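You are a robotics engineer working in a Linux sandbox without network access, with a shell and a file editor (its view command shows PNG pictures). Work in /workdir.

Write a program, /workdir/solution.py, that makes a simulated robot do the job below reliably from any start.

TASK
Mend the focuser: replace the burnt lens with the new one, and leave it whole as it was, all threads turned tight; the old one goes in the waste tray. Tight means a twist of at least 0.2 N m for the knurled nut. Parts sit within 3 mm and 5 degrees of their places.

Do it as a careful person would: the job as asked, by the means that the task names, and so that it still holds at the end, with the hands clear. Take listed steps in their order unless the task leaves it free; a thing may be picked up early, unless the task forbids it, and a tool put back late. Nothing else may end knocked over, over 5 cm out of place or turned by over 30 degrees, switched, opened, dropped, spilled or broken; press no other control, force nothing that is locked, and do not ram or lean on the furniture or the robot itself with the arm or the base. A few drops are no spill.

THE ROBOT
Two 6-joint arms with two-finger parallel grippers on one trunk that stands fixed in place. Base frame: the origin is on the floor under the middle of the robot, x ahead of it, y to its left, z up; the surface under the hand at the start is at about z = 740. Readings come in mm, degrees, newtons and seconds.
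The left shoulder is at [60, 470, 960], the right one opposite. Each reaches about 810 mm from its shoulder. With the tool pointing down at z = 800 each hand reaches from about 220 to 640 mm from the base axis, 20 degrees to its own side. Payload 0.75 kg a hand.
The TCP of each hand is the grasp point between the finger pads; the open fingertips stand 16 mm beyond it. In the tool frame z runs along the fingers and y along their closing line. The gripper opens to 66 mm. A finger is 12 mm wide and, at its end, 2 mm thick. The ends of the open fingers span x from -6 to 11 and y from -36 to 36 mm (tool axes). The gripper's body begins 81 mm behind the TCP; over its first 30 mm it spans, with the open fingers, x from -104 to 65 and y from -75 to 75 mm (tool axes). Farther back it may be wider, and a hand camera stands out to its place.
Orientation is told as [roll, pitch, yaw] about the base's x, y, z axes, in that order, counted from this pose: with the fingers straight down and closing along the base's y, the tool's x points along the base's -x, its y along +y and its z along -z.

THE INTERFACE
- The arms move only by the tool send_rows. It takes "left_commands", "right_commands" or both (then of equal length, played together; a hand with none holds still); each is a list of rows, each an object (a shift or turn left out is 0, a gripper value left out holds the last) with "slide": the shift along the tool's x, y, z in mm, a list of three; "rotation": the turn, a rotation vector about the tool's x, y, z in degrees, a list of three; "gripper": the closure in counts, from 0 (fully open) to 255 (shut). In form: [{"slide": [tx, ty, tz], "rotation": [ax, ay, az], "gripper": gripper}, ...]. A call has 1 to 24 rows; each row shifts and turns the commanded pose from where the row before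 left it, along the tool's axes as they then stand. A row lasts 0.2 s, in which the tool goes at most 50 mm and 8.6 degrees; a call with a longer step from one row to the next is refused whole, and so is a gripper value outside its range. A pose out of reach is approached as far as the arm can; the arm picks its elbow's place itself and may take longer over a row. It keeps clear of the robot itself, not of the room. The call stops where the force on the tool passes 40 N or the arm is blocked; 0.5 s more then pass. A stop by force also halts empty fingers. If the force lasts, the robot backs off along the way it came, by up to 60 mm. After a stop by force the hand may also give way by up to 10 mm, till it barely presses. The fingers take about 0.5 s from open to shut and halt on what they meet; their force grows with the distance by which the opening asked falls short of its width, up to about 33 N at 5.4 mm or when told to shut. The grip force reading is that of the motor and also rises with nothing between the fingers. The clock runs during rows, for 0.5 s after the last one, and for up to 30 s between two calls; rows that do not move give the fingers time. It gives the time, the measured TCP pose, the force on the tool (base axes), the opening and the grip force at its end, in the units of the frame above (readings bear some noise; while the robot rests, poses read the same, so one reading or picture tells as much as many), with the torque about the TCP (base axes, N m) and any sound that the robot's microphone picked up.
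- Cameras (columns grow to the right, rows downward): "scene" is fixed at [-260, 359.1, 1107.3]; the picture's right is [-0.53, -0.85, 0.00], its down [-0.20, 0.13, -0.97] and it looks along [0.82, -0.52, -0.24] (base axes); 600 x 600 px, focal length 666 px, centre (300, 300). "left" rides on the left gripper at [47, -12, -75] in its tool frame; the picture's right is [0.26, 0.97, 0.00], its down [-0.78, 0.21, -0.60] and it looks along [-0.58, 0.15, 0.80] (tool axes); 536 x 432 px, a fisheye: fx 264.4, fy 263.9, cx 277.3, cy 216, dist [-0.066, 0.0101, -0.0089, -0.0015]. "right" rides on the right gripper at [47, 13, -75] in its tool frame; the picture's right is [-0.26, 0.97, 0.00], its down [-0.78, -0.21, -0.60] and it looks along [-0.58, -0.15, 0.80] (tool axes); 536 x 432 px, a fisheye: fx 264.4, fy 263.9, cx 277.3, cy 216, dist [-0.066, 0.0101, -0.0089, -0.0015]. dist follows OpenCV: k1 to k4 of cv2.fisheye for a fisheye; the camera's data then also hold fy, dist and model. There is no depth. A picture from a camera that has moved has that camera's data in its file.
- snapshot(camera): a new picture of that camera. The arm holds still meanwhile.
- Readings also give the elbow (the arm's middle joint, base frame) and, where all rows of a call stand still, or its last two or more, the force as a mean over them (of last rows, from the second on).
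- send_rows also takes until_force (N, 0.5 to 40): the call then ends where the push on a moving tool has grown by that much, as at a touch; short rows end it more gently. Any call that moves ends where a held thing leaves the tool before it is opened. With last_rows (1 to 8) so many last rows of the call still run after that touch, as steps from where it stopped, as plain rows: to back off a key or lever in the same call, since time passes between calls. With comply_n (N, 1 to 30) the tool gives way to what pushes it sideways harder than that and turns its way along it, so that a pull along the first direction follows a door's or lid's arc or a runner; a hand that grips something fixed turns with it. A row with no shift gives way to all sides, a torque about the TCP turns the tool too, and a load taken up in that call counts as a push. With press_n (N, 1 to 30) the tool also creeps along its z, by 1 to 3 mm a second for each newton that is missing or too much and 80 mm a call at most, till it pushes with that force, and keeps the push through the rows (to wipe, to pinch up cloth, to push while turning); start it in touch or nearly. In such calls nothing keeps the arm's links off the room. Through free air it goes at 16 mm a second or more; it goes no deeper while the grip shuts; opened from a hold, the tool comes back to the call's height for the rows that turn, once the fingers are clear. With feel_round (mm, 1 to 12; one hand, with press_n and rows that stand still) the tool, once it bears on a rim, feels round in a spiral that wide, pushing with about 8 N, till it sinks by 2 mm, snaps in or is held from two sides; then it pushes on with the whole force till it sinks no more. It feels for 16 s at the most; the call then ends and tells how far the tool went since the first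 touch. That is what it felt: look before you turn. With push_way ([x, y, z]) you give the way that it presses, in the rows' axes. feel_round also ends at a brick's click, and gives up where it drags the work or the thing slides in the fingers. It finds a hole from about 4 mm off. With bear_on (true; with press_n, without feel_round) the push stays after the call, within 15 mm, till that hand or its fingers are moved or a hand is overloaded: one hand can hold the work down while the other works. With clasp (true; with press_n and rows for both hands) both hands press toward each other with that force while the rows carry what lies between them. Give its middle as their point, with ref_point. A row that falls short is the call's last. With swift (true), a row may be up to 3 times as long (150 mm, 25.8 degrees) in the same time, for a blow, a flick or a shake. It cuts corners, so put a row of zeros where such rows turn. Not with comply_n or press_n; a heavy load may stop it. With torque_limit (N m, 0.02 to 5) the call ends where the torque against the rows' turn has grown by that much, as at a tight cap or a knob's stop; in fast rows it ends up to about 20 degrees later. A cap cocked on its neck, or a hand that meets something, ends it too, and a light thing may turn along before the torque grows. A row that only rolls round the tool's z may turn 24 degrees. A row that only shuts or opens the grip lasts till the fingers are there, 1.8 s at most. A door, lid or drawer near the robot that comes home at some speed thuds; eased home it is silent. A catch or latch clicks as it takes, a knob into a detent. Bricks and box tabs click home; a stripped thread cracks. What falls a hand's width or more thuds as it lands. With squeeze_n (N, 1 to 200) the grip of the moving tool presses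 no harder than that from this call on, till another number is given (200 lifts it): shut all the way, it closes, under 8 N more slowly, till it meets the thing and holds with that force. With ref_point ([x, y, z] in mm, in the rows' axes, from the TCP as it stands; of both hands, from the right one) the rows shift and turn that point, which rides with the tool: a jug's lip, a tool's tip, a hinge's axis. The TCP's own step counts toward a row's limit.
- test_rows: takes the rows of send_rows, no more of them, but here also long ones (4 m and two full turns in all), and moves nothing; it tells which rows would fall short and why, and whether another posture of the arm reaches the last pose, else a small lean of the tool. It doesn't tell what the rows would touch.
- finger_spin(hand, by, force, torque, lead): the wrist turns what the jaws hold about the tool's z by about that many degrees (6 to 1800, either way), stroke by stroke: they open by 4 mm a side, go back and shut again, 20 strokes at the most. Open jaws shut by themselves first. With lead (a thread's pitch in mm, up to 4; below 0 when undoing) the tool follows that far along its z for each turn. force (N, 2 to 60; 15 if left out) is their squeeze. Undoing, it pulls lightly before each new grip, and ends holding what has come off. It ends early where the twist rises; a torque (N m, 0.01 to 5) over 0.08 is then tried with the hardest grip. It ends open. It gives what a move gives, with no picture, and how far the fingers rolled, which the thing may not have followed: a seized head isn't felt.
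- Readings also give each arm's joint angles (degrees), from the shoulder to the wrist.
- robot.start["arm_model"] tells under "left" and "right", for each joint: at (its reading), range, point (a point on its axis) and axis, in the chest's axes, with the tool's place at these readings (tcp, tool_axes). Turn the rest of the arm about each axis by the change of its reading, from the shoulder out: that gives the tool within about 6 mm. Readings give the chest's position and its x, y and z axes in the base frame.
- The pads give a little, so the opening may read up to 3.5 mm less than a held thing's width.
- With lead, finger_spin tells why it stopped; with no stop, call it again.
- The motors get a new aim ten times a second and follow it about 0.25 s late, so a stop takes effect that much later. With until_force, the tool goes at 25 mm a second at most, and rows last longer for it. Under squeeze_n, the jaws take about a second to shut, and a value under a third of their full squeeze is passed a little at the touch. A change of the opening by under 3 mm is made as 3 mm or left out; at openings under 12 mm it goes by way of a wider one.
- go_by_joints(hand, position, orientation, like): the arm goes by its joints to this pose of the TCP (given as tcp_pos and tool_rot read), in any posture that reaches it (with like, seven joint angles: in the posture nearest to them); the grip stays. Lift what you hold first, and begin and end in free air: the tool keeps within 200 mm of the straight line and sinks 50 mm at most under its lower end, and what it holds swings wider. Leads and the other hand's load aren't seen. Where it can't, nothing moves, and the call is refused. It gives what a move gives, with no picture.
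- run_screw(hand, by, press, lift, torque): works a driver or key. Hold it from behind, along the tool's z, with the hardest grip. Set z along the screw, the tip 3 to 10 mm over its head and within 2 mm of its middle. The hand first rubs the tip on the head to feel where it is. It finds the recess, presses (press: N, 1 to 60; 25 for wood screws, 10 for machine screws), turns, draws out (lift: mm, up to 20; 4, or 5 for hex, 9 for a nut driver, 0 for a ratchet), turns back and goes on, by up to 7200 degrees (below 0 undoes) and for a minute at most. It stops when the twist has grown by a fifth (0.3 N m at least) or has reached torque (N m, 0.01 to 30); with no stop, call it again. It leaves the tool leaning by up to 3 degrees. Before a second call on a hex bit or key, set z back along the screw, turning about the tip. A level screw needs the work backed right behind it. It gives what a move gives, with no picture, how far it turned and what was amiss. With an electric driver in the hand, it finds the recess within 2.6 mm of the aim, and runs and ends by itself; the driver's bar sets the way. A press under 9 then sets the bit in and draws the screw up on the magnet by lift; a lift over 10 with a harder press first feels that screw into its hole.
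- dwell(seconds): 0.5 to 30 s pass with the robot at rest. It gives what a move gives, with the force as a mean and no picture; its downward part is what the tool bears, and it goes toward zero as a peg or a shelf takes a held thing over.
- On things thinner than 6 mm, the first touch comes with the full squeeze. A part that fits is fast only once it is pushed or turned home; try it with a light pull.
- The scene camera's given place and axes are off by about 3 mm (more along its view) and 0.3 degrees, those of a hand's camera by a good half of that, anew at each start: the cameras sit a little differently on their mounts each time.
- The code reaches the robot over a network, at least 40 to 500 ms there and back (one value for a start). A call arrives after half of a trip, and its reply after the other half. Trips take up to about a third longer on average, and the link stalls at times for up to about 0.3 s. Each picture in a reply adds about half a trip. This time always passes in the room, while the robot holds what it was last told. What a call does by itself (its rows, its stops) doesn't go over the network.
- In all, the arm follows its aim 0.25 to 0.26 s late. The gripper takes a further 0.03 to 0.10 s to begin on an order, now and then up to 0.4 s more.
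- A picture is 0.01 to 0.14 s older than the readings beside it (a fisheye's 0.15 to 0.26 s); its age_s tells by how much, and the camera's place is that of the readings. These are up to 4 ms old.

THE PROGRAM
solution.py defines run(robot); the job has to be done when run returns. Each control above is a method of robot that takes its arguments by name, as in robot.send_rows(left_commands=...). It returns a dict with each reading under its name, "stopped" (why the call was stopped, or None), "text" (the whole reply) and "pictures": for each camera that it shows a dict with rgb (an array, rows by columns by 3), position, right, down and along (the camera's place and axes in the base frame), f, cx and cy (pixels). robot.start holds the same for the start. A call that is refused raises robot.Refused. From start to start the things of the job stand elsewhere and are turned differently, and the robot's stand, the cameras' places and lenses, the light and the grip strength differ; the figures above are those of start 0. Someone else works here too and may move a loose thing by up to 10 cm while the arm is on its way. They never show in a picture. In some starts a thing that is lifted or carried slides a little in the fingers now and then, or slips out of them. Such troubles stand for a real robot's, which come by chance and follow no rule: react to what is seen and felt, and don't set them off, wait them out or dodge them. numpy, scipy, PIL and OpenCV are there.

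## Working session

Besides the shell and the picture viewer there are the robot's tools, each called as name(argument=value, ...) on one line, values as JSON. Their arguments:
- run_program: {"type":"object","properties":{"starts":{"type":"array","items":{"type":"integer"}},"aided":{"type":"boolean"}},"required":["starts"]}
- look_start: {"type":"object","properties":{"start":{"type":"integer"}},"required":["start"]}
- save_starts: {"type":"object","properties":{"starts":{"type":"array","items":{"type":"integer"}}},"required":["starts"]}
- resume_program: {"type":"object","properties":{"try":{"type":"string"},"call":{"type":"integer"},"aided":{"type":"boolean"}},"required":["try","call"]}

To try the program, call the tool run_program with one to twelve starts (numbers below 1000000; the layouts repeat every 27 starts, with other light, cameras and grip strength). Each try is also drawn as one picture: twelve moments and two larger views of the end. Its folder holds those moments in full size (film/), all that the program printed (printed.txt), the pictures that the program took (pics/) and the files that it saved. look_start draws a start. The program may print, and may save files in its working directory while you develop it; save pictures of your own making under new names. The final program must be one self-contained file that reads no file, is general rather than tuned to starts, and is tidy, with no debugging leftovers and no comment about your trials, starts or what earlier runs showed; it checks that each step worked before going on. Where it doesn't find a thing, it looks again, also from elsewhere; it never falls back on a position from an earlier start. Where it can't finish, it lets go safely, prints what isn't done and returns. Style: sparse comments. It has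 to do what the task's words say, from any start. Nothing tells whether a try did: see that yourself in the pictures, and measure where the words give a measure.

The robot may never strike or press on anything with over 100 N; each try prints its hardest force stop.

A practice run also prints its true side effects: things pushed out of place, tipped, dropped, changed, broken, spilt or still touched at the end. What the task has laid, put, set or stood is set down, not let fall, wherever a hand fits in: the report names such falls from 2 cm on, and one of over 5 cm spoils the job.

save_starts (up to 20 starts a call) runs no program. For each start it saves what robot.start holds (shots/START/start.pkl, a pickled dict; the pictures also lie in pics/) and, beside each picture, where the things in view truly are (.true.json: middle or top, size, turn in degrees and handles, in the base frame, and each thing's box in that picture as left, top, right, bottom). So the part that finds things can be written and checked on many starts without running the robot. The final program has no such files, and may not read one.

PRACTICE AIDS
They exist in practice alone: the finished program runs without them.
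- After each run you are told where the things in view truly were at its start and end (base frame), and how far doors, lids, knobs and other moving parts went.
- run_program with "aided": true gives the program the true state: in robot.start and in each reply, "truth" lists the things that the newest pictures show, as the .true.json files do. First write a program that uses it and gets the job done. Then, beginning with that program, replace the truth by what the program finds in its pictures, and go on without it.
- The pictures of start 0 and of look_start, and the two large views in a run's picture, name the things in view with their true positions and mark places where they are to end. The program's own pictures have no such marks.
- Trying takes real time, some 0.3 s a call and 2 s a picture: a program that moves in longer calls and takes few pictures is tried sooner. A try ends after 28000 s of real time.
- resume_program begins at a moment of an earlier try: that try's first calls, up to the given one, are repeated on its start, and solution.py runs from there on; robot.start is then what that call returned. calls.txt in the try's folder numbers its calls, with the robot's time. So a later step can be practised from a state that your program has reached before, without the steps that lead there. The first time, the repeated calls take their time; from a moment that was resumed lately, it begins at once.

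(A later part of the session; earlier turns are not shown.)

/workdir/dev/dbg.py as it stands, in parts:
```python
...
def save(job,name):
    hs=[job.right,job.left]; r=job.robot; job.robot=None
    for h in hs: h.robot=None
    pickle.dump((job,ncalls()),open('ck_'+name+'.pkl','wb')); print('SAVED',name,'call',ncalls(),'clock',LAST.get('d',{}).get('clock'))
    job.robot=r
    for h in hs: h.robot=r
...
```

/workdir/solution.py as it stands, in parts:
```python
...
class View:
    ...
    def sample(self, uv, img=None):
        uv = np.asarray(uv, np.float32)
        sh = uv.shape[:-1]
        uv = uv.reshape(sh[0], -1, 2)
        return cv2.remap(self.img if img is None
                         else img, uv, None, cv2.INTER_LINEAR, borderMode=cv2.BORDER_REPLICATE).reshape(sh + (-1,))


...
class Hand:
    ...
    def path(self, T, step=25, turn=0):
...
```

```bash
cd /workdir && cat tools/build.py | head -80; python3 -m pyflakes solution.py 2>&1 | head; mkdir -p old/v062 && cp dev/*.py old/v062/ && cp solution.py old/v062/solution_built.py; python3 -c "
import random
d=random.SystemRandom().sample(range(1000,1000000),12)
print(d,[x%27 for x in d])
open('tmp/draws.txt','a').write(str(d)+'\n')"
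```

```text
"""Joins dev/*.py into one self-contained solution.py, without the debugging hooks."""
import ast,re,io,sys,tokenize
WIDTH=118
PARTS=[('vis','Geometry and edge fitting'),('models','Shapes of the things'),('hand','Arm control'),('seek','Finding things in pictures'),('job','The job')]
HEAD='''"""Mends the focuser: swaps the burnt lens for the new one and puts the old one in the waste tray."""
from collections import namedtuple
from itertools import chain, product

import cv2
import numpy as np
from scipy.optimize import least_squares
from scipy.spatial import cKDTree
from scipy.spatial.transform import Rotation
'''
class Strip(ast.NodeTransformer):
    def __init__(s): s.method=False
    def visit_Import(s,n): return None
    def visit_ImportFrom(s,n): return None
    def visit_Expr(s,n):
        if isinstance(n.value,ast.Call) and getattr(n.value.func,'id','') in ('note','log_rows','log_look','log_fit'): return None
        return s.generic_visit(n)
    def visit_Call(s,n):
        if getattr(n.func,'id',getattr(n.func,'attr','')) in ('locate','seek'): n.keywords=[k for k in n.keywords if k.arg!='name']
        return s.generic_visit(n)
    def visit_FunctionDef(s,n):
        if n.name=='draw': return None
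        drop={'locate':'name','seek':'name','look':'tag'}.get(n.name)
        if drop and n.args.args[-1].arg==drop: n.args.args.pop(); n.args.defaults.pop()
        top=not s.method and bool(n.args.args) and n.args.args[0].arg=='s'
        if top: s.method=True; n.args.args[0].arg='self'
        s.generic_visit(n)
        if top: s.method=False
        return n
    def visit_Name(s,n):
        if s.method and n.id=='s': n.id='self'
        return n
def tokens(text): return [t for t in tokenize.generate_tokens(io.StringIO(text).readline) if t.string.strip()]
def breaks(text):
    """Places where a line may break: (column, depth, cost, column of the enclosing bracket)."""
    out=[]; stack=[]; T=tokens(text)
    for a,b in zip(T,T[1:]):
        if a.type==tokenize.OP and a.string in '([{': stack.append(a.end[1])
        elif a.type==tokenize.OP and a.string in ')]}': stack.pop()
        spaced=b.start[1]>a.end[1]
        cost={'for':0,'if':.5,'else':.5,'or':1,'and':1.2}.get(b.string) if b.type==tokenize.NAME else None
        if cost is None and a.string==',' and a.type==tokenize.OP: cost=1
        if cost is None and spaced and b.type==tokenize.OP and b.string in ('+','-','&','|','>','<') and a.string not in (',','=','(','[','return'): cost=2.5
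        if cost is None and spaced and b.type==tokenize.OP and b.string in ('*','/','@') and a.string not in (',','=','(','['): cost=4
        if cost is not None: out.append((b.start[1],len(stack),cost,stack[-1] if stack else 0))
    return out
def layout(text,pad):
    B=[b for b in breaks(text) if b[1]>0]; n=len(text); hang=pad+(8 if text.endswith(':') else 4)
    best={0:(0,[],{})}
    for col,depth,cost,opener in B+[(n,0,0,0)]:
        options=[]
        for start,(c,lines,shift) in best.items():
            indent=shift.get('next',pad); piece=text[start:col].rstrip()
            if indent+len(piece)>WIDTH: continue
            where={k:v for k,v in shift.items() if k!='next'}; where.update({k:indent+k-start for k in range(start+1,col+1)})
            nxt=where.get(opener,hang); nxt=nxt if nxt<pad+48 else hang
            if text.endswith(':') and nxt==pad+4: nxt+=4
            where['next']=nxt
            options.append((c+10+depth*3+cost+((WIDTH-indent-len(piece))/WIDTH)**2*(col<n),lines+[' '*indent+piece],where))
        if options: best[col]=min(options,key=lambda o:o[0])
    return best.get(n,(1e9,None))[:2]
def fold(line):
    text=line.strip(); pad=len(line)-len(text)
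    if len(line)<=WIDTH: return [line]
    if text.startswith('"""'):
        import textwrap
        return textwrap.wrap(text,WIDTH,initial_indent=' '*pad,subsequent_indent=' '*pad)
    ways=[layout(text,pad)]
    m=re.match(r'((?:el)?if |while |for .*? in )(.*)(:)$',text) or re.match(r'(return |[\w\., \[\]]+ [-+|&*]?= )(.*)()$',text)
    if m:
        c,lines=layout('%s(%s)%s'%m.groups(),pad); ways.append((c+1,lines))
    lines=min(ways,key=lambda w:w[0])[1]
    if lines is None: print('too long:',text); return [line]
    return lines
def bare(line):
    """Drops the brackets that unparse puts round a tuple on the right of = or after return."""
python3.13: No module named pyflakes
[979342, 116477, 691162, 390438, 721800, 389520, 75627, 584027, 317638, 289772, 236306, 568979] [25, 26, 16, 18, 9, 18, 0, 17, 10, 8, 2, 8]
```

```bash
cd /workdir && diff old/v058/solution_built.py solution.py
```

```text
654a655,658
>         elif 'out of reach' in d['text']:
>             # Later rows go on from as far as the arm got.
>             self.command = self.fk(self.q + np.clip(self.lag, *self.trail))
>             d = dict(d, stopped='out of reach')
690c694
<         self.trail = new
---
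>         self.trail = np.clip(new, TRAIL - 3, TRAIL + 3)
716,718c720,725
<         qs = list(np.linspace(self.q, q, int(np.abs(q - self.q).max() / 4) + 2))
<         z = [self.fk(q)[2, 3] for q in qs]
<         return qs if min(z) > min(z[0], z[-1]) - 20 else None
---
>         for bow in (0, 3, 6, 10, 15):
>             qs = np.linspace(self.q, q, int(np.abs(q - self.q).max() / 4) + 2)
>             qs[:, 1] -= bow * np.sin(np.linspace(0, np.pi, len(qs)))
>             z = [self.fk(step)[2, 3] for step in qs]
>             if min(z) > min(z[0], z[-1]) - 20:
>                 return list(qs)
735a743,744
>         if free and d['stopped'] and (np.linalg.norm(self.error(T)[0]) > 25):
>             raise Trouble('the arm is blocked on its way')
1064a1074
> PLINTH = 187
1194a1205
>         self.levelled = False
1220c1231,1232
<         if np.hypot(*app(G, [0, 0, -200])[:2]) < TRUNK:
---
>         hull = app(G, hull_points(h.side, width))
>         if np.hypot(*app(G, [0, 0, -200])[:2]) < TRUNK or np.any((hull[:, 0] < PLINTH) & (hull[:, 2] < TOP + 125)):
1222,1223c1234
<         if h.posture(raised(G, rise), spare) is not None and clearance(app(G, hull_points(h.side, width)),
<                 self.blocks(*skip)) > room:
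---
>         if h.posture(raised(G, rise), spare) is not None and clearance(hull, self.blocks(*skip)) > room:
1238a1250,1256
>     def aloft(self, h, T, high):
>         """A pose over T at that height, with the tool righted as far as the arm needs."""
>         lean = unit(np.cross(T[:3, 2], [0, 0, -1])) * np.arccos(np.clip(-T[2, 2], -1, 1))
>         ways = (self.within(h, pose([T[0, 3], T[1, 3], high], expm(lean * share) @ T[:3, :3]))
>                 for share in (0, 0.25, 0.5, 0.75, 1))
>         return next((W for W in ways if h.posture(W) is not None), raised(T, high - T[2, 3]))
> 
1254c1272
<                 h.move(self.within(h, raised(here, high - here[2, 3])), still=0)
---
>                 h.move(self.aloft(h, here, high), still=0)
1256c1274
<                 h.move(self.within(h, raised(T, high - T[2, 3])), step=40, still=0)
---
>                 h.move(self.aloft(h, T, high), step=40, still=0)
1308c1326
<         self.calibrate()
---
>         self.calibrate(may_lean=True)
1483c1501
<     def calibrate(self):
---
>     def calibrate(self, may_lean=False):
1488a1507
>         self.levelled = False
1521c1540
<                 if np.hypot(*x[9:11]) > 0.025:
---
>                 if may_lean and np.hypot(*x[9:11]) > 0.025:
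1526a1546
>                 self.levelled = firm > 0
1634c1654,1655
<         for p in P[np.argsort(np.linalg.norm(P - self.stand[:3, 3], axis=1) + 0.6 * np.maximum(0, r - 480))]:
---
>         for p in P[np.argsort(np.linalg.norm(P - self.stand[:3, 3], axis=1) + 0.6 * np.maximum(0, r - 480)
>                               + np.maximum(0, 330 - P[:, 0]))]:
1738a1760,1779
>         self.unload(h)
>         raise Trouble('the %s could not be set down where it should' % title(name))
> 
>     def unload(self, h):
>         """Sets the held part down on the nearest bare place, whichever way up it lies in the fingers."""
>         name = h.holds
>         blocks = self.blocks(name)[:-1]
>         P = ring(area(255, 660, -480, 480, 20), TOP)
>         for p, turn in product(P[np.argsort(np.linalg.norm(P - h.pose[:3, 3], axis=1))], (0, 180, 90, -90)):
>             lean = np.clip(wrap(grip_angle(h.held), 180), -42, 42)
>             W = pose(R=rz(self.ahead(h, pose(p)) + turn) @ DOWN @ ry(-lean)) @ h.held
>             W = pose(p - np.r_[middle(W)[:2], lowest(name, W)]) @ W
>             G = W @ inv(h.held)
>             B = app(pose(p, rz(yaw_of(W))), patch(64, 44))
>             hull = app(G, hull_points(h.side, 62))
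>             bare = self.free[cell(np.vstack([B, hull[hull[:, 2] < TOP + 130]]))].mean() > 0.98 and clearance(B,
>                 blocks) > 6
>             if bare and self.fits(h, G, 62, (name,), 3, 0, 45) is not None and self.put(h, W):
>                 self.lost = h, name
>                 return
1764c1805
<             raise Trouble('the %s cannot be gripped where it lies' % title(name))
---
>             return self.clear_round(name)
1771a1813,1821
>     def clear_round(self, name):
>         """Moves away a neighbour that may keep the hand from a part."""
>         here = self.loose[name]
>         for other, W in self.loose.items():
>             if other != name and gap(W, here) < 110 and upright(W) and self.choose(self.right, W, any_grasp(other, W),
>                     (other,), room=2, spare=0):
>                 return self.bring(other, lambda spot: gap(spot, here) > 150)
>         raise Trouble('the %s cannot be gripped where it lies' % title(name))
> 
2048c2098
<         self.calibrate()
---
>         self.calibrate(may_lean=True)
2055c2105,2106
<         if room() > -2 and tilt(self.stand) < 2:
---
>         clear = lambda least: room() > (least if tilt(self.stand) < 2 else 12)
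>         if clear(-2):
2068c2119
<                 self.calibrate()
---
>                 self.calibrate(may_lean=True)
2070c2121
<                 if room() > 0 and tilt(self.stand) < 2:
---
>                 if clear(0):
2075d2125
<         self.free_lens()
2164c2214
<         for dx, dy in [(0, 0)] * 3 + [(1.2 * np.cos(a), 1.2 * np.sin(a)) for a in np.arange(9) * 2.4]:
---
>         for i, aside in enumerate([0] * 3 + [1.2] * 5 + [1.8] * 3 + [2.4] * 4):
2168c2218
<             G = pose([dx, dy, 0]) @ self.stand @ seat @ inv(h.held)
---
>             G = pose(rz(137.5 * i)[:, 0] * aside) @ self.stand @ seat @ inv(h.held)
2174a2225
>         self.levelled = False
2282a2334,2340
>         whole = 'burnt' in self.stack and len(self.nuts) == 2
>         if whole:
>             self.free_lens()
>         if not self.levelled:
>             self.calibrate()
>         if whole:
>             self.prepare()
2284,2285d2341
<             if len(self.nuts) == 2:
<                 self.prepare()
2310,2311c2366,2369
<                 h.move(self.within(h, raised(h.pose, TOP + 165 - h.pose[2, 3])), step=10)
<             if h.holds:
---
>                 h.move(self.aloft(h, h.pose, TOP + 165), step=10)
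>             if h.holds and (h is self.left or abs(grip_angle(h.held)) > 43):
>                 self.unload(h)
>             elif h.holds:
```

run_program(starts=[979342,116477,691162,390438,721800,389520,75627,584027,317638,289772,236306,568979], aided=false)

```text
start 979342: the program ran to its end; ended at 1922 s after 946 calls; force stops 0; side effects: none; picture: runs/062_start979342/film.png
truly, at the start (base frame, mm): service stand middle [408.0, -119.0, 799.0], turned -63.0 degrees; collimator middle [409.0, -118.0, 768.0], turned -63.0 degrees; spacer block middle [408.0, -119.0, 787.0], turned -63.0 degrees; lens middle [470.0, -163.0, 753.0], turned -74.0 degrees; cover glass middle [407.0, -119.0, 822.0], turned -63.0 degrees; nozzle plate middle [406.0, -120.0, 846.0], turned -63.0 degrees; knurled nut middle [385.0, -79.0, 849.0], turned -63.0 degrees; knurled nut middle [427.0, -161.0, 849.0], turned -63.0 degrees; burnt lens middle [407.0, -119.0, 806.0], turned -63.0 degrees; waste tray top [458.0, 160.0, 744.0], turned -59.0 degrees; waste tray middle [458.0, 160.0, 755.0], turned -59.0 degrees; cylinder barrel middle [245.0, 390.0, 765.0], turned -81.0 degrees
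truly, at the end (base frame, mm): service stand middle [406.0, -120.0, 797.0], turned -63.0 degrees; collimator middle [406.0, -120.0, 766.0], turned -63.0 degrees; spacer block middle [406.0, -120.0, 785.0], turned -63.0 degrees; lens middle [406.0, -120.0, 804.0], turned -63.0 degrees; cover glass middle [406.0, -120.0, 820.0], turned -64.0 degrees; nozzle plate middle [406.0, -120.0, 843.0], turned -63.0 degrees; knurled nut middle [385.0, -79.0, 847.0], turned -56.0 degrees; knurled nut middle [427.0, -161.0, 847.0], turned -58.0 degrees; burnt lens middle [460.0, 161.0, 752.0], turned -60.0 degrees; waste tray top [458.0, 160.0, 744.0], turned -59.0 degrees; cylinder barrel middle [245.0, 390.0, 765.0], turned -81.0 degrees; waste tray middle [458.0, 160.0, 755.0], turned -59.0 degrees
The focuser is mended.

start 116477: the program ran to its end; ended at 1103 s after 774 calls; force stops 0; side effects: none; picture: runs/062_start116477/film.png
truly, at the start (base frame, mm): service stand middle [373.0, -84.0, 797.0], turned -15.0 degrees; collimator middle [373.0, -84.0, 766.0], turned -15.0 degrees; spacer block middle [373.0, -84.0, 785.0], turned -15.0 degrees; lens middle [499.0, -143.0, 748.0], turned -56.0 degrees; cover glass middle [373.0, -84.0, 820.0], turned -15.0 degrees; nozzle plate middle [373.0, -84.0, 843.0], turned -15.0 degrees; knurled nut middle [329.0, -72.0, 847.0], turned -15.0 degrees; knurled nut middle [418.0, -96.0, 847.0], turned -15.0 degrees; burnt lens middle [373.0, -84.0, 804.0], turned -15.0 degrees; waste tray top [492.0, 181.0, 744.0], turned 40.0 degrees; waste tray middle [492.0, 181.0, 755.0], turned 40.0 degrees; cylinder barrel middle [245.0, 390.0, 765.0], turned -81.0 degrees; leaflet middle [754.0, 158.0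, 873.0], turned -89.0 degrees
truly, at the end (base frame, mm): service stand middle [375.0, -84.0, 797.0], turned -14.0 degrees; collimator middle [375.0, -84.0, 766.0], turned -14.0 degrees; spacer block middle [375.0, -84.0, 785.0], turned -14.0 degrees; lens middle [375.0, -83.0, 804.0], turned -14.0 degrees; cover glass middle [375.0, -84.0, 820.0], turned -14.0 degrees; nozzle plate middle [376.0, -84.0, 843.0], turned -15.0 degrees; knurled nut middle [331.0, -73.0, 847.0], turned -9.0 degrees; knurled nut middle [420.0, -96.0, 847.0], turned -14.0 degrees; burnt lens middle [496.0, 172.0, 752.0], turned -142.0 degrees; waste tray top [492.0, 181.0, 744.0], turned 40.0 degrees; cylinder barrel middle [245.0, 390.0, 765.0], turned -81.0 degrees; waste tray middle [492.0, 181.0, 755.0], turned 40.0 degrees
The focuser is mended.

start 691162: the program ran to its end; ended at 839 s after 266 calls; force stops 0; side effects: none; picture: runs/062_start691162/film.png
truly, at the start (base frame, mm): service stand middle [427.0, -105.0, 797.0], turned -12.0 degrees; collimator middle [427.0, -105.0, 766.0], turned -12.0 degrees; spacer block middle [427.0, -105.0, 785.0], turned -12.0 degrees; lens middle [522.0, -94.0, 749.0], turned -58.0 degrees; cover glass middle [427.0, -105.0, 820.0], turned -12.0 degrees; nozzle plate middle [427.0, -105.0, 843.0], turned -12.0 degrees; knurled nut middle [382.0, -96.0, 847.0], turned -12.0 degrees; knurled nut middle [472.0, -114.0, 847.0], turned -12.0 degrees; burnt lens middle [427.0, -105.0, 804.0], turned -12.0 degrees; waste tray top [521.0, 115.0, 744.0], turned 125.0 degrees; waste tray middle [521.0, 115.0, 755.0], turned 125.0 degrees; cylinder barrel middle [245.0, 390.0, 765.0], turned -81.0 degrees
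truly, at the end (base frame, mm): service stand middle [424.0, -108.0, 797.0], turned -12.0 degrees; collimator middle [424.0, -107.0, 766.0], turned -12.0 degrees; spacer block middle [424.0, -107.0, 785.0], turned -12.0 degrees; lens middle [519.0, -96.0, 749.0], turned -61.0 degrees; cover glass middle [424.0, -107.0, 820.0], turned -12.0 degrees; nozzle plate middle [424.0, -107.0, 843.0], turned -12.0 degrees; knurled nut middle [379.0, -98.0, 847.0], turned -11.0 degrees; knurled nut middle [469.0, -117.0, 847.0], turned -11.0 degrees; burnt lens middle [424.0, -107.0, 804.0], turned -12.0 degrees; waste tray top [521.0, 115.0, 744.0], turned 125.0 degrees; cylinder barrel middle [245.0, 390.0, 765.0], turned -81.0 degrees
Setback: the new lens is wedged in the base of the stand and does not come free
Not done: the burnt lens is not taken out; the burnt lens is not in the waste tray; the new lens is not on the posts

start 390438: the program ran to its end; ended at 1277 s after 843 calls; force stops 0; side effects: none; picture: runs/062_start390438/film.png
truly, at the start (base frame, mm): service stand middle [413.0, 18.0, 797.0], turned -45.0 degrees; collimator middle [413.0, 18.0, 766.0], turned -45.0 degrees; spacer block middle [413.0, 18.0, 785.0], turned -45.0 degrees; lens middle [606.0, -376.0, 748.0], turned -87.0 degrees; cover glass middle [413.0, 18.0, 820.0], turned -45.0 degrees; nozzle plate middle [413.0, 18.0, 843.0], turned -45.0 degrees; knurled nut middle [380.0, 50.0, 847.0], turned -45.0 degrees; knurled nut middle [446.0, -15.0, 847.0], turned -45.0 degrees; burnt lens middle [413.0, 18.0, 804.0], turned -45.0 degrees; waste tray top [510.0, 280.0, 744.0], turned -90.0 degrees; cylinder barrel middle [245.0, 340.0, 765.0], turned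 -81.0 degrees; waste tray middle [510.0, 280.0, 755.0], turned -90.0 degrees
truly, at the end (base frame, mm): service stand middle [413.0, 14.0, 797.0], turned -47.0 degrees; collimator middle [413.0, 14.0, 766.0], turned -47.0 degrees; spacer block middle [413.0, 14.0, 785.0], turned -47.0 degrees; lens middle [413.0, 14.0, 804.0], turned -47.0 degrees; cover glass middle [413.0, 14.0, 820.0], turned -46.0 degrees; nozzle plate middle [413.0, 14.0, 843.0], turned -47.0 degrees; knurled nut middle [382.0, 47.0, 847.0], turned -42.0 degrees; knurled nut middle [445.0, -20.0, 847.0], turned -41.0 degrees; burnt lens middle [507.0, 289.0, 752.0], turned -87.0 degrees; waste tray top [510.0, 280.0, 744.0], turned -90.0 degrees; cylinder barrel middle [245.0, 340.0, 765.0], turned -81.0 degrees; waste tray middle [510.0, 280.0, 755.0], turned -90.0 degrees
The focuser is mended.

start 721800: the program ran to its end; ended at 1246 s after 811 calls; force stops 0; side effects: none; picture: runs/062_start721800/film.png
truly, at the start (base frame, mm): service stand middle [465.0, -44.0, 797.0], turned -138.0 degrees; collimator middle [465.0, -44.0, 766.0], turned -138.0 degrees; spacer block middle [465.0, -44.0, 785.0], turned -138.0 degrees; lens middle [383.0, -102.0, 751.0], turned -96.0 degrees; cover glass middle [466.0, -44.0, 820.0], turned -138.0 degrees; nozzle plate middle [466.0, -44.0, 844.0], turned -138.0 degrees; knurled nut middle [500.0, -13.0, 847.0], turned -138.0 degrees; knurled nut middle [432.0, -75.0, 848.0], turned -138.0 degrees; burnt lens middle [466.0, -44.0, 804.0], turned -138.0 degrees; waste tray top [501.0, 202.0, 744.0], turned -20.0 degrees; waste tray middle [501.0, 202.0, 755.0], turned -20.0 degrees; cylinder barrel middle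 [245.0, 490.0, 765.0], turned -81.0 degrees
truly, at the end (base frame, mm): service stand middle [464.0, -46.0, 797.0], turned -139.0 degrees; collimator middle [465.0, -46.0, 766.0], turned -139.0 degrees; spacer block middle [465.0, -46.0, 785.0], turned -139.0 degrees; lens middle [465.0, -46.0, 804.0], turned -139.0 degrees; cover glass middle [465.0, -46.0, 820.0], turned -139.0 degrees; nozzle plate middle [464.0, -46.0, 843.0], turned -139.0 degrees; knurled nut middle [499.0, -16.0, 847.0], turned -134.0 degrees; knurled nut middle [430.0, -77.0, 847.0], turned -133.0 degrees; burnt lens middle [497.0, 204.0, 752.0], turned -20.0 degrees; waste tray top [501.0, 202.0, 744.0], turned -20.0 degrees; waste tray middle [501.0, 202.0, 755.0], turned -20.0 degrees
The focuser is mended.

start 389520: the program ran to its end; ended at 1178 s after 869 calls; force stops 0; side effects: none; picture: runs/062_start389520/film.png
truly, at the start (base frame, mm): service stand middle [413.0, 18.0, 797.0], turned -45.0 degrees; collimator middle [413.0, 18.0, 766.0], turned -45.0 degrees; spacer block middle [413.0, 18.0, 785.0], turned -45.0 degrees; lens middle [606.0, -375.0, 748.0], turned -87.0 degrees; cover glass middle [413.0, 18.0, 820.0], turned -45.0 degrees; nozzle plate middle [413.0, 18.0, 843.0], turned -45.0 degrees; knurled nut middle [380.0, 50.0, 847.0], turned -45.0 degrees; knurled nut middle [446.0, -14.0, 847.0], turned -45.0 degrees; burnt lens middle [413.0, 18.0, 804.0], turned -45.0 degrees; waste tray top [510.0, 280.0, 744.0], turned -90.0 degrees; cylinder barrel middle [245.0, 340.0, 765.0], turned -81.0 degrees; leaflet middle [739.0, 14.0, 873.0], turned -98.0 degrees
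truly, at the end (base frame, mm): service stand middle [414.0, 13.0, 797.0], turned -44.0 degrees; collimator middle [414.0, 13.0, 766.0], turned -44.0 degrees; spacer block middle [414.0, 13.0, 785.0], turned -44.0 degrees; lens middle [414.0, 13.0, 804.0], turned -44.0 degrees; cover glass middle [414.0, 14.0, 820.0], turned -44.0 degrees; nozzle plate middle [414.0, 14.0, 843.0], turned -44.0 degrees; knurled nut middle [381.0, 45.0, 847.0], turned -40.0 degrees; knurled nut middle [447.0, -19.0, 847.0], turned -47.0 degrees; burnt lens middle [516.0, 288.0, 752.0], turned -87.0 degrees; waste tray top [510.0, 280.0, 744.0], turned -90.0 degrees; waste tray middle [510.0, 280.0, 755.0], turned -90.0 degrees
Setback: the stand is lost from sight
The focuser is mended.

start 75627: the program ran to its end; ended at 770 s after 388 calls; force stops 0; side effects: none; picture: runs/062_start75627/film.png
truly, at the start (base frame, mm): service stand middle [530.0, -252.0, 805.0], turned -89.0 degrees; collimator middle [528.0, -254.0, 774.0], turned -89.0 degrees; spacer block middle [529.0, -253.0, 793.0], turned -89.0 degrees; lens middle [492.0, -330.0, 752.0], turned -43.0 degrees; cover glass middle [531.0, -250.0, 828.0], turned -89.0 degrees; nozzle plate middle [532.0, -248.0, 852.0], turned -89.0 degrees; knurled nut middle [532.0, -202.0, 851.0], turned -89.0 degrees; knurled nut middle [533.0, -293.0, 859.0], turned -89.0 degrees; burnt lens middle [530.0, -251.0, 812.0], turned -89.0 degrees; waste tray top [397.0, 6.0, 744.0], turned 107.0 degrees; waste tray middle [397.0, 6.0, 755.0], turned 107.0 degrees; cylinder barrel middle [245.0, 290.0, 765.0], turned -81.0 degrees
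truly, at the end (base frame, mm): service stand middle [580.0, -203.0, 805.0], turned -89.0 degrees; collimator middle [579.0, -205.0, 774.0], turned -89.0 degrees; spacer block middle [580.0, -203.0, 793.0], turned -89.0 degrees; lens middle [543.0, -280.0, 752.0], turned -43.0 degrees; cover glass middle [581.0, -201.0, 828.0], turned -89.0 degrees; nozzle plate middle [582.0, -199.0, 852.0], turned -89.0 degrees; knurled nut middle [582.0, -153.0, 851.0], turned -89.0 degrees; knurled nut middle [583.0, -244.0, 859.0], turned -89.0 degrees; burnt lens middle [581.0, -202.0, 812.0], turned -89.0 degrees; waste tray top [397.0, 6.0, 744.0], turned 107.0 degrees; cylinder barrel middle [245.0, 290.0, 765.0], turned -81.0 degrees
Setback: the stand is lost from sight
Setback: the stand is lost from sight
Setback: the stand is lost from sight
Setback: the stand is lost from sight
Setback: the stand is lost from sight
Setback: the stand is lost from sight
Setback: the stand is lost from sight
Setback: the stand is lost from sight
While tidying up: the stand is lost from sight
Not done: the burnt lens is not taken out; the burnt lens is not in the waste tray; the new lens is not on the posts; the stand is not back in its place

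start 584027: the program ran to its end; ended at 1670 s after 507 calls; force stops 0; side effects: none; picture: runs/062_start584027/film.png
truly, at the start (base frame, mm): service stand middle [517.0, -183.0, 797.0], turned -23.0 degrees; collimator middle [517.0, -183.0, 766.0], turned -23.0 degrees; spacer block middle [517.0, -183.0, 785.0], turned -23.0 degrees; lens middle [607.0, -190.0, 750.0], turned -68.0 degrees; cover glass middle [516.0, -183.0, 820.0], turned -23.0 degrees; nozzle plate middle [516.0, -183.0, 844.0], turned -23.0 degrees; knurled nut middle [474.0, -165.0, 847.0], turned -23.0 degrees; knurled nut middle [559.0, -201.0, 847.0], turned -23.0 degrees; burnt lens middle [516.0, -183.0, 804.0], turned -23.0 degrees; waste tray top [510.0, 180.0, 744.0], turned -90.0 degrees; cylinder barrel middle [245.0, 240.0, 765.0], turned -81.0 degrees; waste tray middle [510.0, 180.0, 755.0], turned -90.0 degrees
truly, at the end (base frame, mm): service stand middle [514.0, -181.0, 798.0], turned -21.0 degrees; collimator middle [515.0, -181.0, 767.0], turned -21.0 degrees; spacer block middle [514.0, -181.0, 786.0], turned -21.0 degrees; lens middle [612.0, -155.0, 752.0], turned -56.0 degrees; cover glass middle [514.0, -182.0, 821.0], turned -21.0 degrees; nozzle plate middle [515.0, -182.0, 844.0], turned -21.0 degrees; knurled nut middle [471.0, -165.0, 848.0], turned -20.0 degrees; knurled nut middle [557.0, -199.0, 848.0], turned -20.0 degrees; burnt lens middle [514.0, -182.0, 805.0], turned -21.0 degrees; waste tray top [510.0, 180.0, 744.0], turned -90.0 degrees; cylinder barrel middle [245.0, 240.0, 765.0], turned -81.0 degrees; waste tray middle [510.0, 180.0, 755.0], turned -90.0 degrees
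Setback: the new lens is wedged in the base of the stand and does not come free
Not done: the burnt lens is not taken out; the burnt lens is not in the waste tray; the new lens is not on the posts

start 317638: the program ran to its end; ended at 1280 s after 787 calls; force stops 0; side effects: none; picture: runs/062_start317638/film.png
truly, at the start (base frame, mm): service stand middle [486.0, -268.0, 797.0], turned -153.0 degrees; collimator middle [486.0, -268.0, 766.0], turned -153.0 degrees; spacer block middle [486.0, -268.0, 785.0], turned -153.0 degrees; lens middle [376.0, -443.0, 748.0], turned 44.0 degrees; cover glass middle [486.0, -268.0, 820.0], turned -153.0 degrees; nozzle plate middle [486.0, -268.0, 843.0], turned -153.0 degrees; knurled nut middle [527.0, -247.0, 847.0], turned -153.0 degrees; knurled nut middle [445.0, -289.0, 847.0], turned -153.0 degrees; burnt lens middle [486.0, -268.0, 804.0], turned -153.0 degrees; waste tray top [510.0, 130.0, 744.0], turned -90.0 degrees; cylinder barrel middle [245.0, 190.0, 765.0], turned -81.0 degrees; waste tray middle [510.0, 130.0, 755.0], turned -90.0 degrees
truly, at the end (base frame, mm): service stand middle [485.0, -269.0, 797.0], turned -153.0 degrees; spacer block middle [486.0, -269.0, 785.0], turned -153.0 degrees; lens middle [486.0, -270.0, 804.0], turned 27.0 degrees; cover glass middle [486.0, -269.0, 820.0], turned -154.0 degrees; nozzle plate middle [485.0, -270.0, 843.0], turned -153.0 degrees; knurled nut middle [444.0, -290.0, 847.0], turned -150.0 degrees; burnt lens middle [512.0, 130.0, 752.0], turned -90.0 degrees; waste tray top [510.0, 130.0, 744.0], turned -90.0 degrees; cylinder barrel middle [245.0, 190.0, 765.0], turned -81.0 degrees; waste tray middle [510.0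, 130.0, 755.0], turned -90.0 degrees
Setback: the nozzle plate slipped out of the fingers
Setback: the nozzle plate slipped out of the fingers
Setback: the burnt lens slipped out of the fingers
The focuser is mended.

start 289772: the program ran to its end; ended at 1254 s after 854 calls; force stops 0; side effects: none; picture: runs/062_start289772/film.png
truly, at the start (base frame, mm): service stand middle [465.0, 53.0, 797.0], turned -66.0 degrees; collimator middle [465.0, 53.0, 766.0], turned -66.0 degrees; spacer block middle [465.0, 53.0, 785.0], turned -66.0 degrees; lens middle [649.0, -142.0, 748.0], turned -68.0 degrees; cover glass middle [465.0, 53.0, 820.0], turned -66.0 degrees; nozzle plate middle [464.0, 53.0, 843.0], turned -66.0 degrees; knurled nut middle [446.0, 95.0, 847.0], turned -66.0 degrees; knurled nut middle [483.0, 11.0, 847.0], turned -66.0 degrees; burnt lens middle [465.0, 53.0, 804.0], turned -66.0 degrees; waste tray top [510.0, 280.0, 744.0], turned -90.0 degrees; cylinder barrel middle [245.0, 340.0, 765.0], turned -81.0 degrees; waste tray middle [510.0, 280.0, 755.0], turned -90.0 degrees
truly, at the end (base frame, mm): service stand middle [473.0, 55.0, 797.0], turned -67.0 degrees; collimator middle [472.0, 55.0, 766.0], turned -67.0 degrees; spacer block middle [473.0, 55.0, 785.0], turned -67.0 degrees; lens middle [472.0, 55.0, 804.0], turned -67.0 degrees; cover glass middle [472.0, 54.0, 820.0], turned -67.0 degrees; nozzle plate middle [472.0, 54.0, 843.0], turned -67.0 degrees; knurled nut middle [455.0, 97.0, 847.0], turned -64.0 degrees; knurled nut middle [490.0, 12.0, 847.0], turned -64.0 degrees; burnt lens middle [517.0, 285.0, 752.0], turned -88.0 degrees; waste tray top [510.0, 280.0, 744.0], turned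 -90.0 degrees; cylinder barrel middle [245.0, 340.0, 765.0], turned -81.0 degrees; waste tray middle [510.0, 280.0, 755.0], turned -90.0 degrees
The focuser is mended.

start 236306: the program ran to its end; ended at 1106 s after 809 calls; force stops 0; side effects: none; picture: runs/062_start236306/film.png
truly, at the start (base frame, mm): service stand middle [457.0, -66.0, 797.0], turned -54.0 degrees; collimator middle [457.0, -66.0, 766.0], turned -54.0 degrees; spacer block middle [457.0, -66.0, 785.0], turned -54.0 degrees; lens middle [644.0, -437.0, 748.0], turned -85.0 degrees; cover glass middle [457.0, -66.0, 820.0], turned -54.0 degrees; nozzle plate middle [457.0, -66.0, 843.0], turned -54.0 degrees; knurled nut middle [430.0, -29.0, 847.0], turned -54.0 degrees; knurled nut middle [484.0, -103.0, 847.0], turned -54.0 degrees; burnt lens middle [457.0, -66.0, 804.0], turned -54.0 degrees; waste tray top [560.0, 180.0, 744.0], turned -90.0 degrees; cylinder barrel middle [295.0, 240.0, 765.0], turned -81.0 degrees; waste tray middle [560.0, 180.0, 755.0], turned -90.0 degrees
truly, at the end (base frame, mm): service stand middle [460.0, -69.0, 797.0], turned -53.0 degrees; collimator middle [460.0, -68.0, 766.0], turned -53.0 degrees; spacer block middle [460.0, -69.0, 785.0], turned -54.0 degrees; lens middle [460.0, -68.0, 804.0], turned -53.0 degrees; cover glass middle [460.0, -69.0, 820.0], turned -53.0 degrees; nozzle plate middle [460.0, -69.0, 843.0], turned -53.0 degrees; knurled nut middle [433.0, -32.0, 847.0], turned -45.0 degrees; knurled nut middle [488.0, -106.0, 847.0], turned -55.0 degrees; burnt lens middle [566.0, 169.0, 752.0], turned 90.0 degrees; waste tray top [560.0, 180.0, 744.0], turned -90.0 degrees; cylinder barrel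 middle [295.0, 240.0, 765.0], turned -81.0 degrees
The focuser is mended.

start 568979: the program ran to its end; ended at 1232 s after 961 calls; force stops 0; side effects: none; picture: runs/062_start568979/film.png
truly, at the start (base frame, mm): service stand middle [465.0, 53.0, 797.0], turned -66.0 degrees; collimator middle [465.0, 53.0, 766.0], turned -66.0 degrees; spacer block middle [465.0, 53.0, 785.0], turned -66.0 degrees; lens middle [649.0, -142.0, 748.0], turned -68.0 degrees; cover glass middle [465.0, 53.0, 820.0], turned -66.0 degrees; nozzle plate middle [464.0, 53.0, 843.0], turned -66.0 degrees; knurled nut middle [446.0, 95.0, 847.0], turned -66.0 degrees; knurled nut middle [483.0, 11.0, 847.0], turned -66.0 degrees; burnt lens middle [465.0, 53.0, 804.0], turned -66.0 degrees; waste tray top [510.0, 280.0, 744.0], turned -90.0 degrees; cylinder barrel middle [245.0, 340.0, 765.0], turned -81.0 degrees; waste tray middle [510.0, 280.0, 755.0], turned -90.0 degrees
truly, at the end (base frame, mm): service stand middle [472.0, 52.0, 797.0], turned -68.0 degrees; collimator middle [472.0, 52.0, 766.0], turned -68.0 degrees; spacer block middle [472.0, 52.0, 785.0], turned -68.0 degrees; lens middle [472.0, 51.0, 804.0], turned 112.0 degrees; cover glass middle [473.0, 52.0, 820.0], turned -68.0 degrees; nozzle plate middle [473.0, 52.0, 843.0], turned -68.0 degrees; knurled nut middle [455.0, 94.0, 847.0], turned -75.0 degrees; knurled nut middle [490.0, 9.0, 847.0], turned -64.0 degrees; burnt lens middle [516.0, 286.0, 752.0], turned -88.0 degrees; waste tray middle [510.0, 280.0, 755.0], turned -90.0 degrees
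The focuser is mended.
```

```bash
cd /workdir; ls -la --time-style=full-iso runs | tail -16; for d in runs/062_*; do echo $d $(stat -c %y $d/calls.txt | cut -c12-19) $(wc -l < $d/calls.txt); done; cmp solution.py old/v062/solution_built.py && echo same
```

```text
drwxr-xr-x   4 agent agent  4096 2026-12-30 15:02:41.497651088 +0000 060_start26
drwxr-xr-x   4 agent agent  4096 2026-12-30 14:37:18.089586833 +0000 060_start3
drwxr-xr-x   4 agent agent  4096 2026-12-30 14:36:57.105585948 +0000 060_start8
drwxr-xr-x   4 agent agent  4096 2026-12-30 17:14:41.381985135 +0000 061_start4
drwxr-xr-x   4 agent agent  4096 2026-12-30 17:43:41.782058543 +0000 062_start116477
drwxr-xr-x   4 agent agent  4096 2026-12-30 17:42:42.854056057 +0000 062_start236306
drwxr-xr-x   4 agent agent  4096 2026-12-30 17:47:59.826069427 +0000 062_start289772
drwxr-xr-x   4 agent agent  4096 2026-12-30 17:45:48.018063867 +0000 062_start317638
drwxr-xr-x   4 agent agent  4096 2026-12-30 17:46:44.646066256 +0000 062_start389520
drwxr-xr-x   4 agent agent  4096 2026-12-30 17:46:52.110066570 +0000 062_start390438
drwxr-xr-x   4 agent agent  4096 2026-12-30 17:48:18.482070213 +0000 062_start568979
drwxr-xr-x   4 agent agent  4096 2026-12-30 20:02:11.950409052 +0000 062_start584027
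drwxr-xr-x   4 agent agent  4096 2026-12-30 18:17:14.446143433 +0000 062_start691162
drwxr-xr-x   4 agent agent  4096 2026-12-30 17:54:32.622085994 +0000 062_start721800
drwxr-xr-x   4 agent agent  4096 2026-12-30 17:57:27.974093390 +0000 062_start75627
drwxr-xr-x   4 agent agent  4096 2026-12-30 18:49:33.850225234 +0000 062_start979342
runs/062_start116477 00:00:00 774
runs/062_start236306 00:00:00 809
runs/062_start289772 00:00:00 854
runs/062_start317638 00:00:00 787
runs/062_start389520 00:00:00 869
runs/062_start390438 00:00:00 843
runs/062_start568979 00:00:00 961
runs/062_start584027 00:00:00 507
runs/062_start691162 00:00:00 266
runs/062_start721800 00:00:00 811
runs/062_start75627 00:00:00 388
runs/062_start979342 00:00:00 946
same
```

View /workdir/runs/062_start75627/film.png

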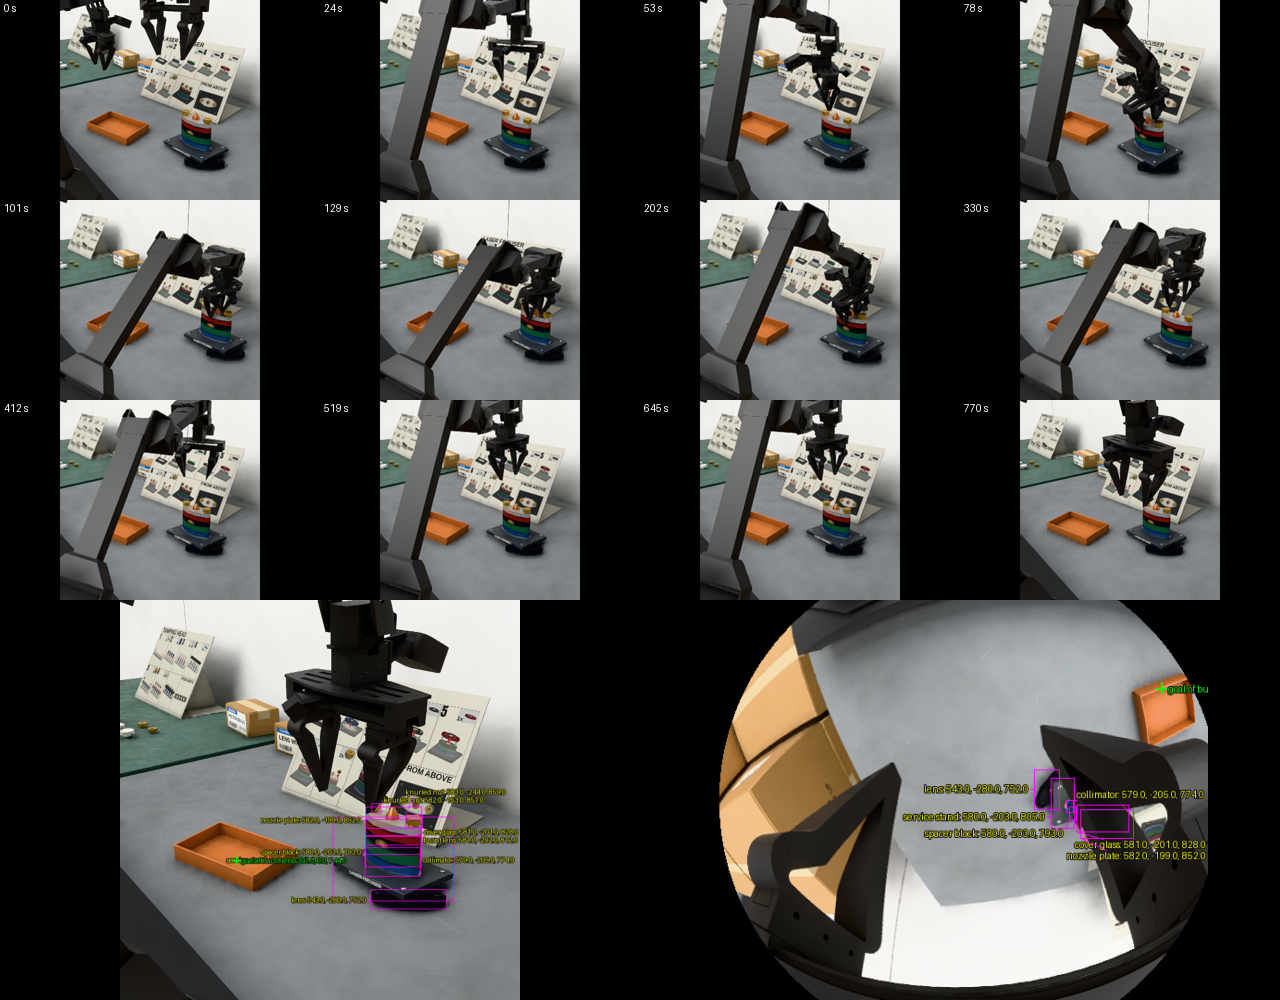

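View /workdir/runs/062_start317638/film.png

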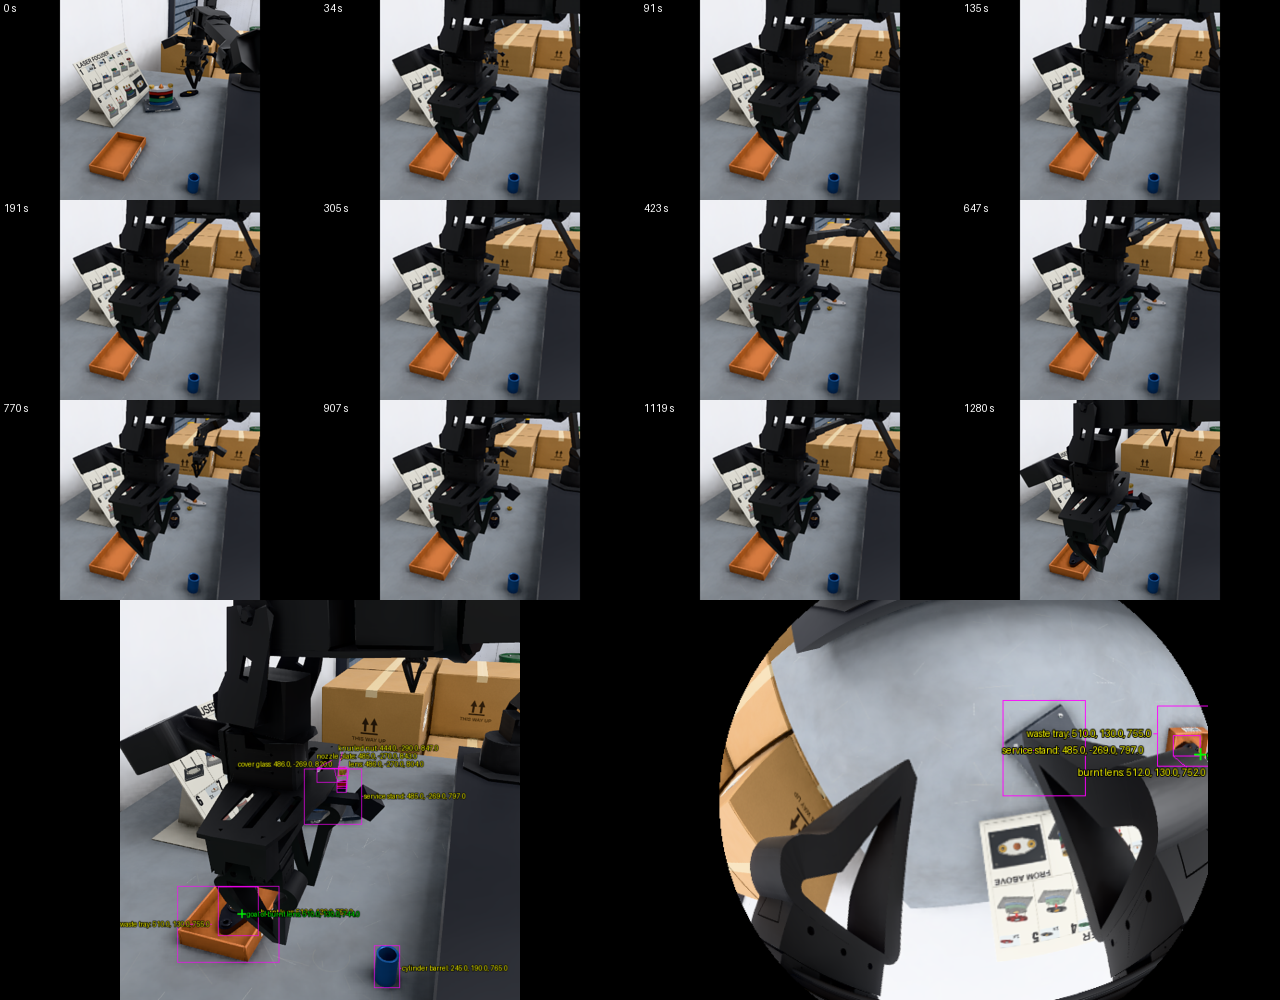

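```bash
cd /workdir; ls runs/062_start75627 | head; ls runs/062_start75627/pics | wc -l; ls runs/062_start75627/pics | grep png | tail -30; tail -5 runs/062_start75627/calls.txt | cut -c1-250; grep -n "finger_spin" runs/062_start317638/calls.txt | cut -c1-260 | tail -12; grep -n "def " solution.py | sed -n '95,200p'
```

```text
calls.txt
film
film.png
pics
printed.txt
solution.py
180
331_right.png
334_right.png
336_right.png
340_right.png
343_right.png
346_right.png
349_right.png
351_right.png
353_right.png
360_right.png
363_right.png
366_right.png
369_right.png
372_right.png
375_right.png
378_right.png
384_right.png
387_right.png
390_right.png
393_right.png
396_right.png
400_right.png
406_right.png
409_right.png
412_right.png
415_right.png
417_right.png
419_right.png
423_right.png
426_right.png
384 763.0 s snapshot
385 765.7 s send_rows
386 766.7 s send_rows
387 767.7 s send_rows
388 770.2 s send_rows
946:    def bare(self, P):
953:    def pattern(self, solids, W, n=26):
970:    def likeness(self, solids, W, shifts=np.zeros((1, 3))):
981:    def search(self, solids, places, turns=range(0, 180, 15), lie=np.eye(4), core=None, least=0.55, count=3):
1005:def coloured(name, I):
1015:def stray(v, name, things, P):
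1029:def postures(name, mid):
1040:def gap(A, B):
1044:def area(x0, x1, y0, y1, step=6):
1048:def shows_collar(v, W):
1058:def on_its_side(v, W, hidden):
1077:def pinch(p, yaw=0, lean=0, tip=0, pad=3):
1083:def by_flats(leans=(0,)):
1088:def by_ring(leans=(15, 25, 35)):
1093:def by_tab(leans=(0, 20, -20, 38, -38)):
1098:def by_knurl(leans=(0,), yaws=(0, 60, -60, 120, -120)):
1102:def round_knurl():
1109:def any_grasp(name, W):
1123:def grip_angle(held):
1127:def landing(name, held, spot):
1150:def upright(W):
1154:def on_table(W):
1158:def facing(W, like):
1162:def patch(hx, hy, step=12):
1167:def cell(P):
1171:def base_block(W):
1175:def leeway(stand, lens):
1179:def tipped_up(W, way, rise):
1195:    def __init__(self, robot):
1209:    def stand_solids(self):
1212:    def comes_next(self, name):
1215:    def things(self, *skip):
1223:    def blocks(self, *skip):
1229:    def fits(self, h, G, width, skip=(), room=8, spare=4, rise=70):
1237:    def choose(self, h, W, grasps, skip=(), **kw):
1242:    def within(self, h, T, most=592):
1250:    def aloft(self, h, T, high):
1257:    def ahead(self, h, W):
1260:    def reach(self, h, P):
1263:    def travel(self, h, T, high=TOP + 165):
1277:    def park(self, h):
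1283:    def overlook(self, h, W, height=230, turn=0, back=0, aside=0):
1291:    def tour(self, h):
1296:    def check_mount(self, h, v):
1303:    def seek(self, views, solids, places, sig, hidden=(), sure=1.6, **kw):
1322:    def survey(self):
1336:    def chart(self, views):
1341:    def mark(self, W, hx, hy):
1344:    def looks(self, h, W=None):
1352:    def find_stand(self, views=()):
1361:    def find_tray(self, views=()):
1370:    def spy(self, name, views):
1387:    def find_part(self, h, name, views=()):
1391:    def strays(self, name, views):
1414:    def rate(self, name, W, v, views):
1438:    def guesses(self, name, views):
1452:    def hunt(self, h, name):
1473:    def trace_lens(self):
1501:    def calibrate(self, may_lean=False):
1509:        def model(x):
1515:        def residual(x, firm):
1550:    def align(self, h):
1571:    def see_stand(self, v, span=12, sig=(4, 4, 0.7, 0.004, 0.004, 0.05), hidden=()):
1578:    def visit_stand(self, h, T):
1589:    def see_rolled(self, v, name):
1595:    def see_part(self, h, name, span):
1615:    def confirm(self, h, name, span):
1623:    def see_tray(self, h):
1636:    def in_hand(self, h, v):
1642:    def spots(self, name):
1665:    def spot(self, name, wanted=lambda W: True):
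1680:    def lie_of(self, h, name):
1689:    def pick(self, h, name, grasps):
1721:    def put(self, h, W):
1740:    def lay(self, h, spot):
1745:        def way(W):
1763:    def unload(self, h):
1782:    def usable(self, h, name, W, grasps):
1787:    def fetch(self, name, grasps, wished=()):
1795:    def bring(self, name, wanted=lambda W: True):
1801:        def lands(g):
1813:    def clear_round(self, name):
1822:    def turn_over(self, h, name, g):
1825:        def way(spot):
1852:    def tray_places(self, like):
1858:    def tray_plan(self, W, offered=by_flats(LEANS)):
1869:    def in_tray(self, h):
1874:    def into_tray(self, h):
1896:    def discard(self):
1898:        def planned():
1925:    def workable(self, W, spare=0):
1930:    def holds_for(self, h, *goals):
1941:    def hold_stand(self, h, g):
1957:    def release_stand(self, h, W):
1965:    def slide_stand(self, goal, near=8):
1982:    def way_is_clear(self, goal, towed=None):
1994:    def working_place(self):
2000:    def draw_stand_near(self):
2012:    def ways_off(self, resting):
2021:    def plan_off(self, resting):
2027:        def cost(way):
2043:    def pinned(self):
2046:    def draw_off(self):
2068:    def pry(self, seconds):
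2085:    def review(self):
2101:    def free_lens(self):
```

save_starts(starts=[75627])

```text
shots/75627: start.pkl, pics/000_scene.true.json, pics/000_right.true.json, pics/000_left.true.json
```

```bash
cd /workdir; python3 - <<'E'
import glob,os
from PIL import Image
fs=sorted(glob.glob('runs/062_start317638/pics/*_right.png'),key=lambda f:int(os.path.basename(f).split('_')[0]))[-4:]
print(fs)
W=Image.new('RGB',(536*2,432*2+600))
for i,f in enumerate(fs): W.paste(Image.open(f),(536*(i%2),432*(i//2)))
for i,s in enumerate((691162,584027)):
    W.paste(Image.open(f'runs/062_start{s}/film.png').crop((60,600,560,1000)).resize((536,429)),(536*i,880))
W.crop((0,0,1072,1310)).save('tmp/last_check.png')
E
cmp solution.py runs/062_start317638/solution.py && echo "solution.py is the version that was run"; grep -n -A48 "def tighten" solution.py | head -80
```

```text
['runs/062_start317638/pics/768_right.png', 'runs/062_start317638/pics/779_right.png', 'runs/062_start317638/pics/788_right.png', 'runs/062_start317638/pics/799_right.png']
solution.py is the version that was run
2263:    def tighten(self, h):
2264-        """Turns on in small steps. Gives the highest twist read, of which about 0.06 N m is the wrist's own
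2265-        friction."""
2266-        twist = [0]
2267-        while len(twist) < 16 and h.roll_angle() < 165 and (np.mean(twist[-2:]) < 0.34):
2268-            h.send([dict(rotation=[0, 0, 3]), {}, {}])
2269-            twist.append(h.torque[2])
2270-        return np.convolve(twist, [0.5, 0.5]).max()
2271-
2272-    def plate_grasp(self, kind):
2273-        g = self.choose(self.right, self.stand @ pose([0, 0, SEAT[kind]]), by_flats(), ('stand',), spare=0)
2274-        if g is None:
2275-            raise Trouble('the stand is out of reach')
2276-        return g.T
2277-
2278-    def take_off(self, kind, wanted=None):
2279-        if kind not in self.stack:
2280-            return
2281-        h = self.right
2282-        spot = self.room_for(kind, wanted)
2283-        seat = pose([0, 0, SEAT[kind]])
2284-        g = self.plate_grasp(kind)
2285-        for _ in range(3):
2286-            h.grip(66)
2287-            self.visit_stand(h, pose([0, 0, 135]) @ g)
2288-            h.move(raised(self.stand @ seat @ g, 8), step=12, still=2)
2289-            self.see_stand(h.look())
2290-            G = self.stand @ seat @ g
2291-            h.settle(G, 0.5, 1.5, 0.6)
2292-            if abs(h.grip(0) - 47.5) < 3:
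2293-                break
2294-        else:
2295-            raise Trouble('the %s could not be gripped' % title(kind))
2296-        P = h.pose
2297-        h.holds, h.held = kind, inv(P) @ self.stand @ seat
2298-        self.stack.remove(kind)
2299-        for z in np.arange(14, POST - SEAT[kind] + 22, 14):
2300-            h.move(raised(P, z), step=5, still=0)
2301-        if h.pose[2, 3] - P[2, 3] < POST - SEAT[kind] + 3:
2302-            raise Trouble('the %s sticks on the posts' % title(kind))
2303-        self.lay(h, spot)
2304-
2305-    def put_on(self, kind):
2306-        if kind in self.stack:
2307-            return
2308-        h = self.right
2309-        seat = pose([0, 0, SEAT[kind]])
2310-        g = self.plate_grasp(kind)
2311-        h.grip(66)
```

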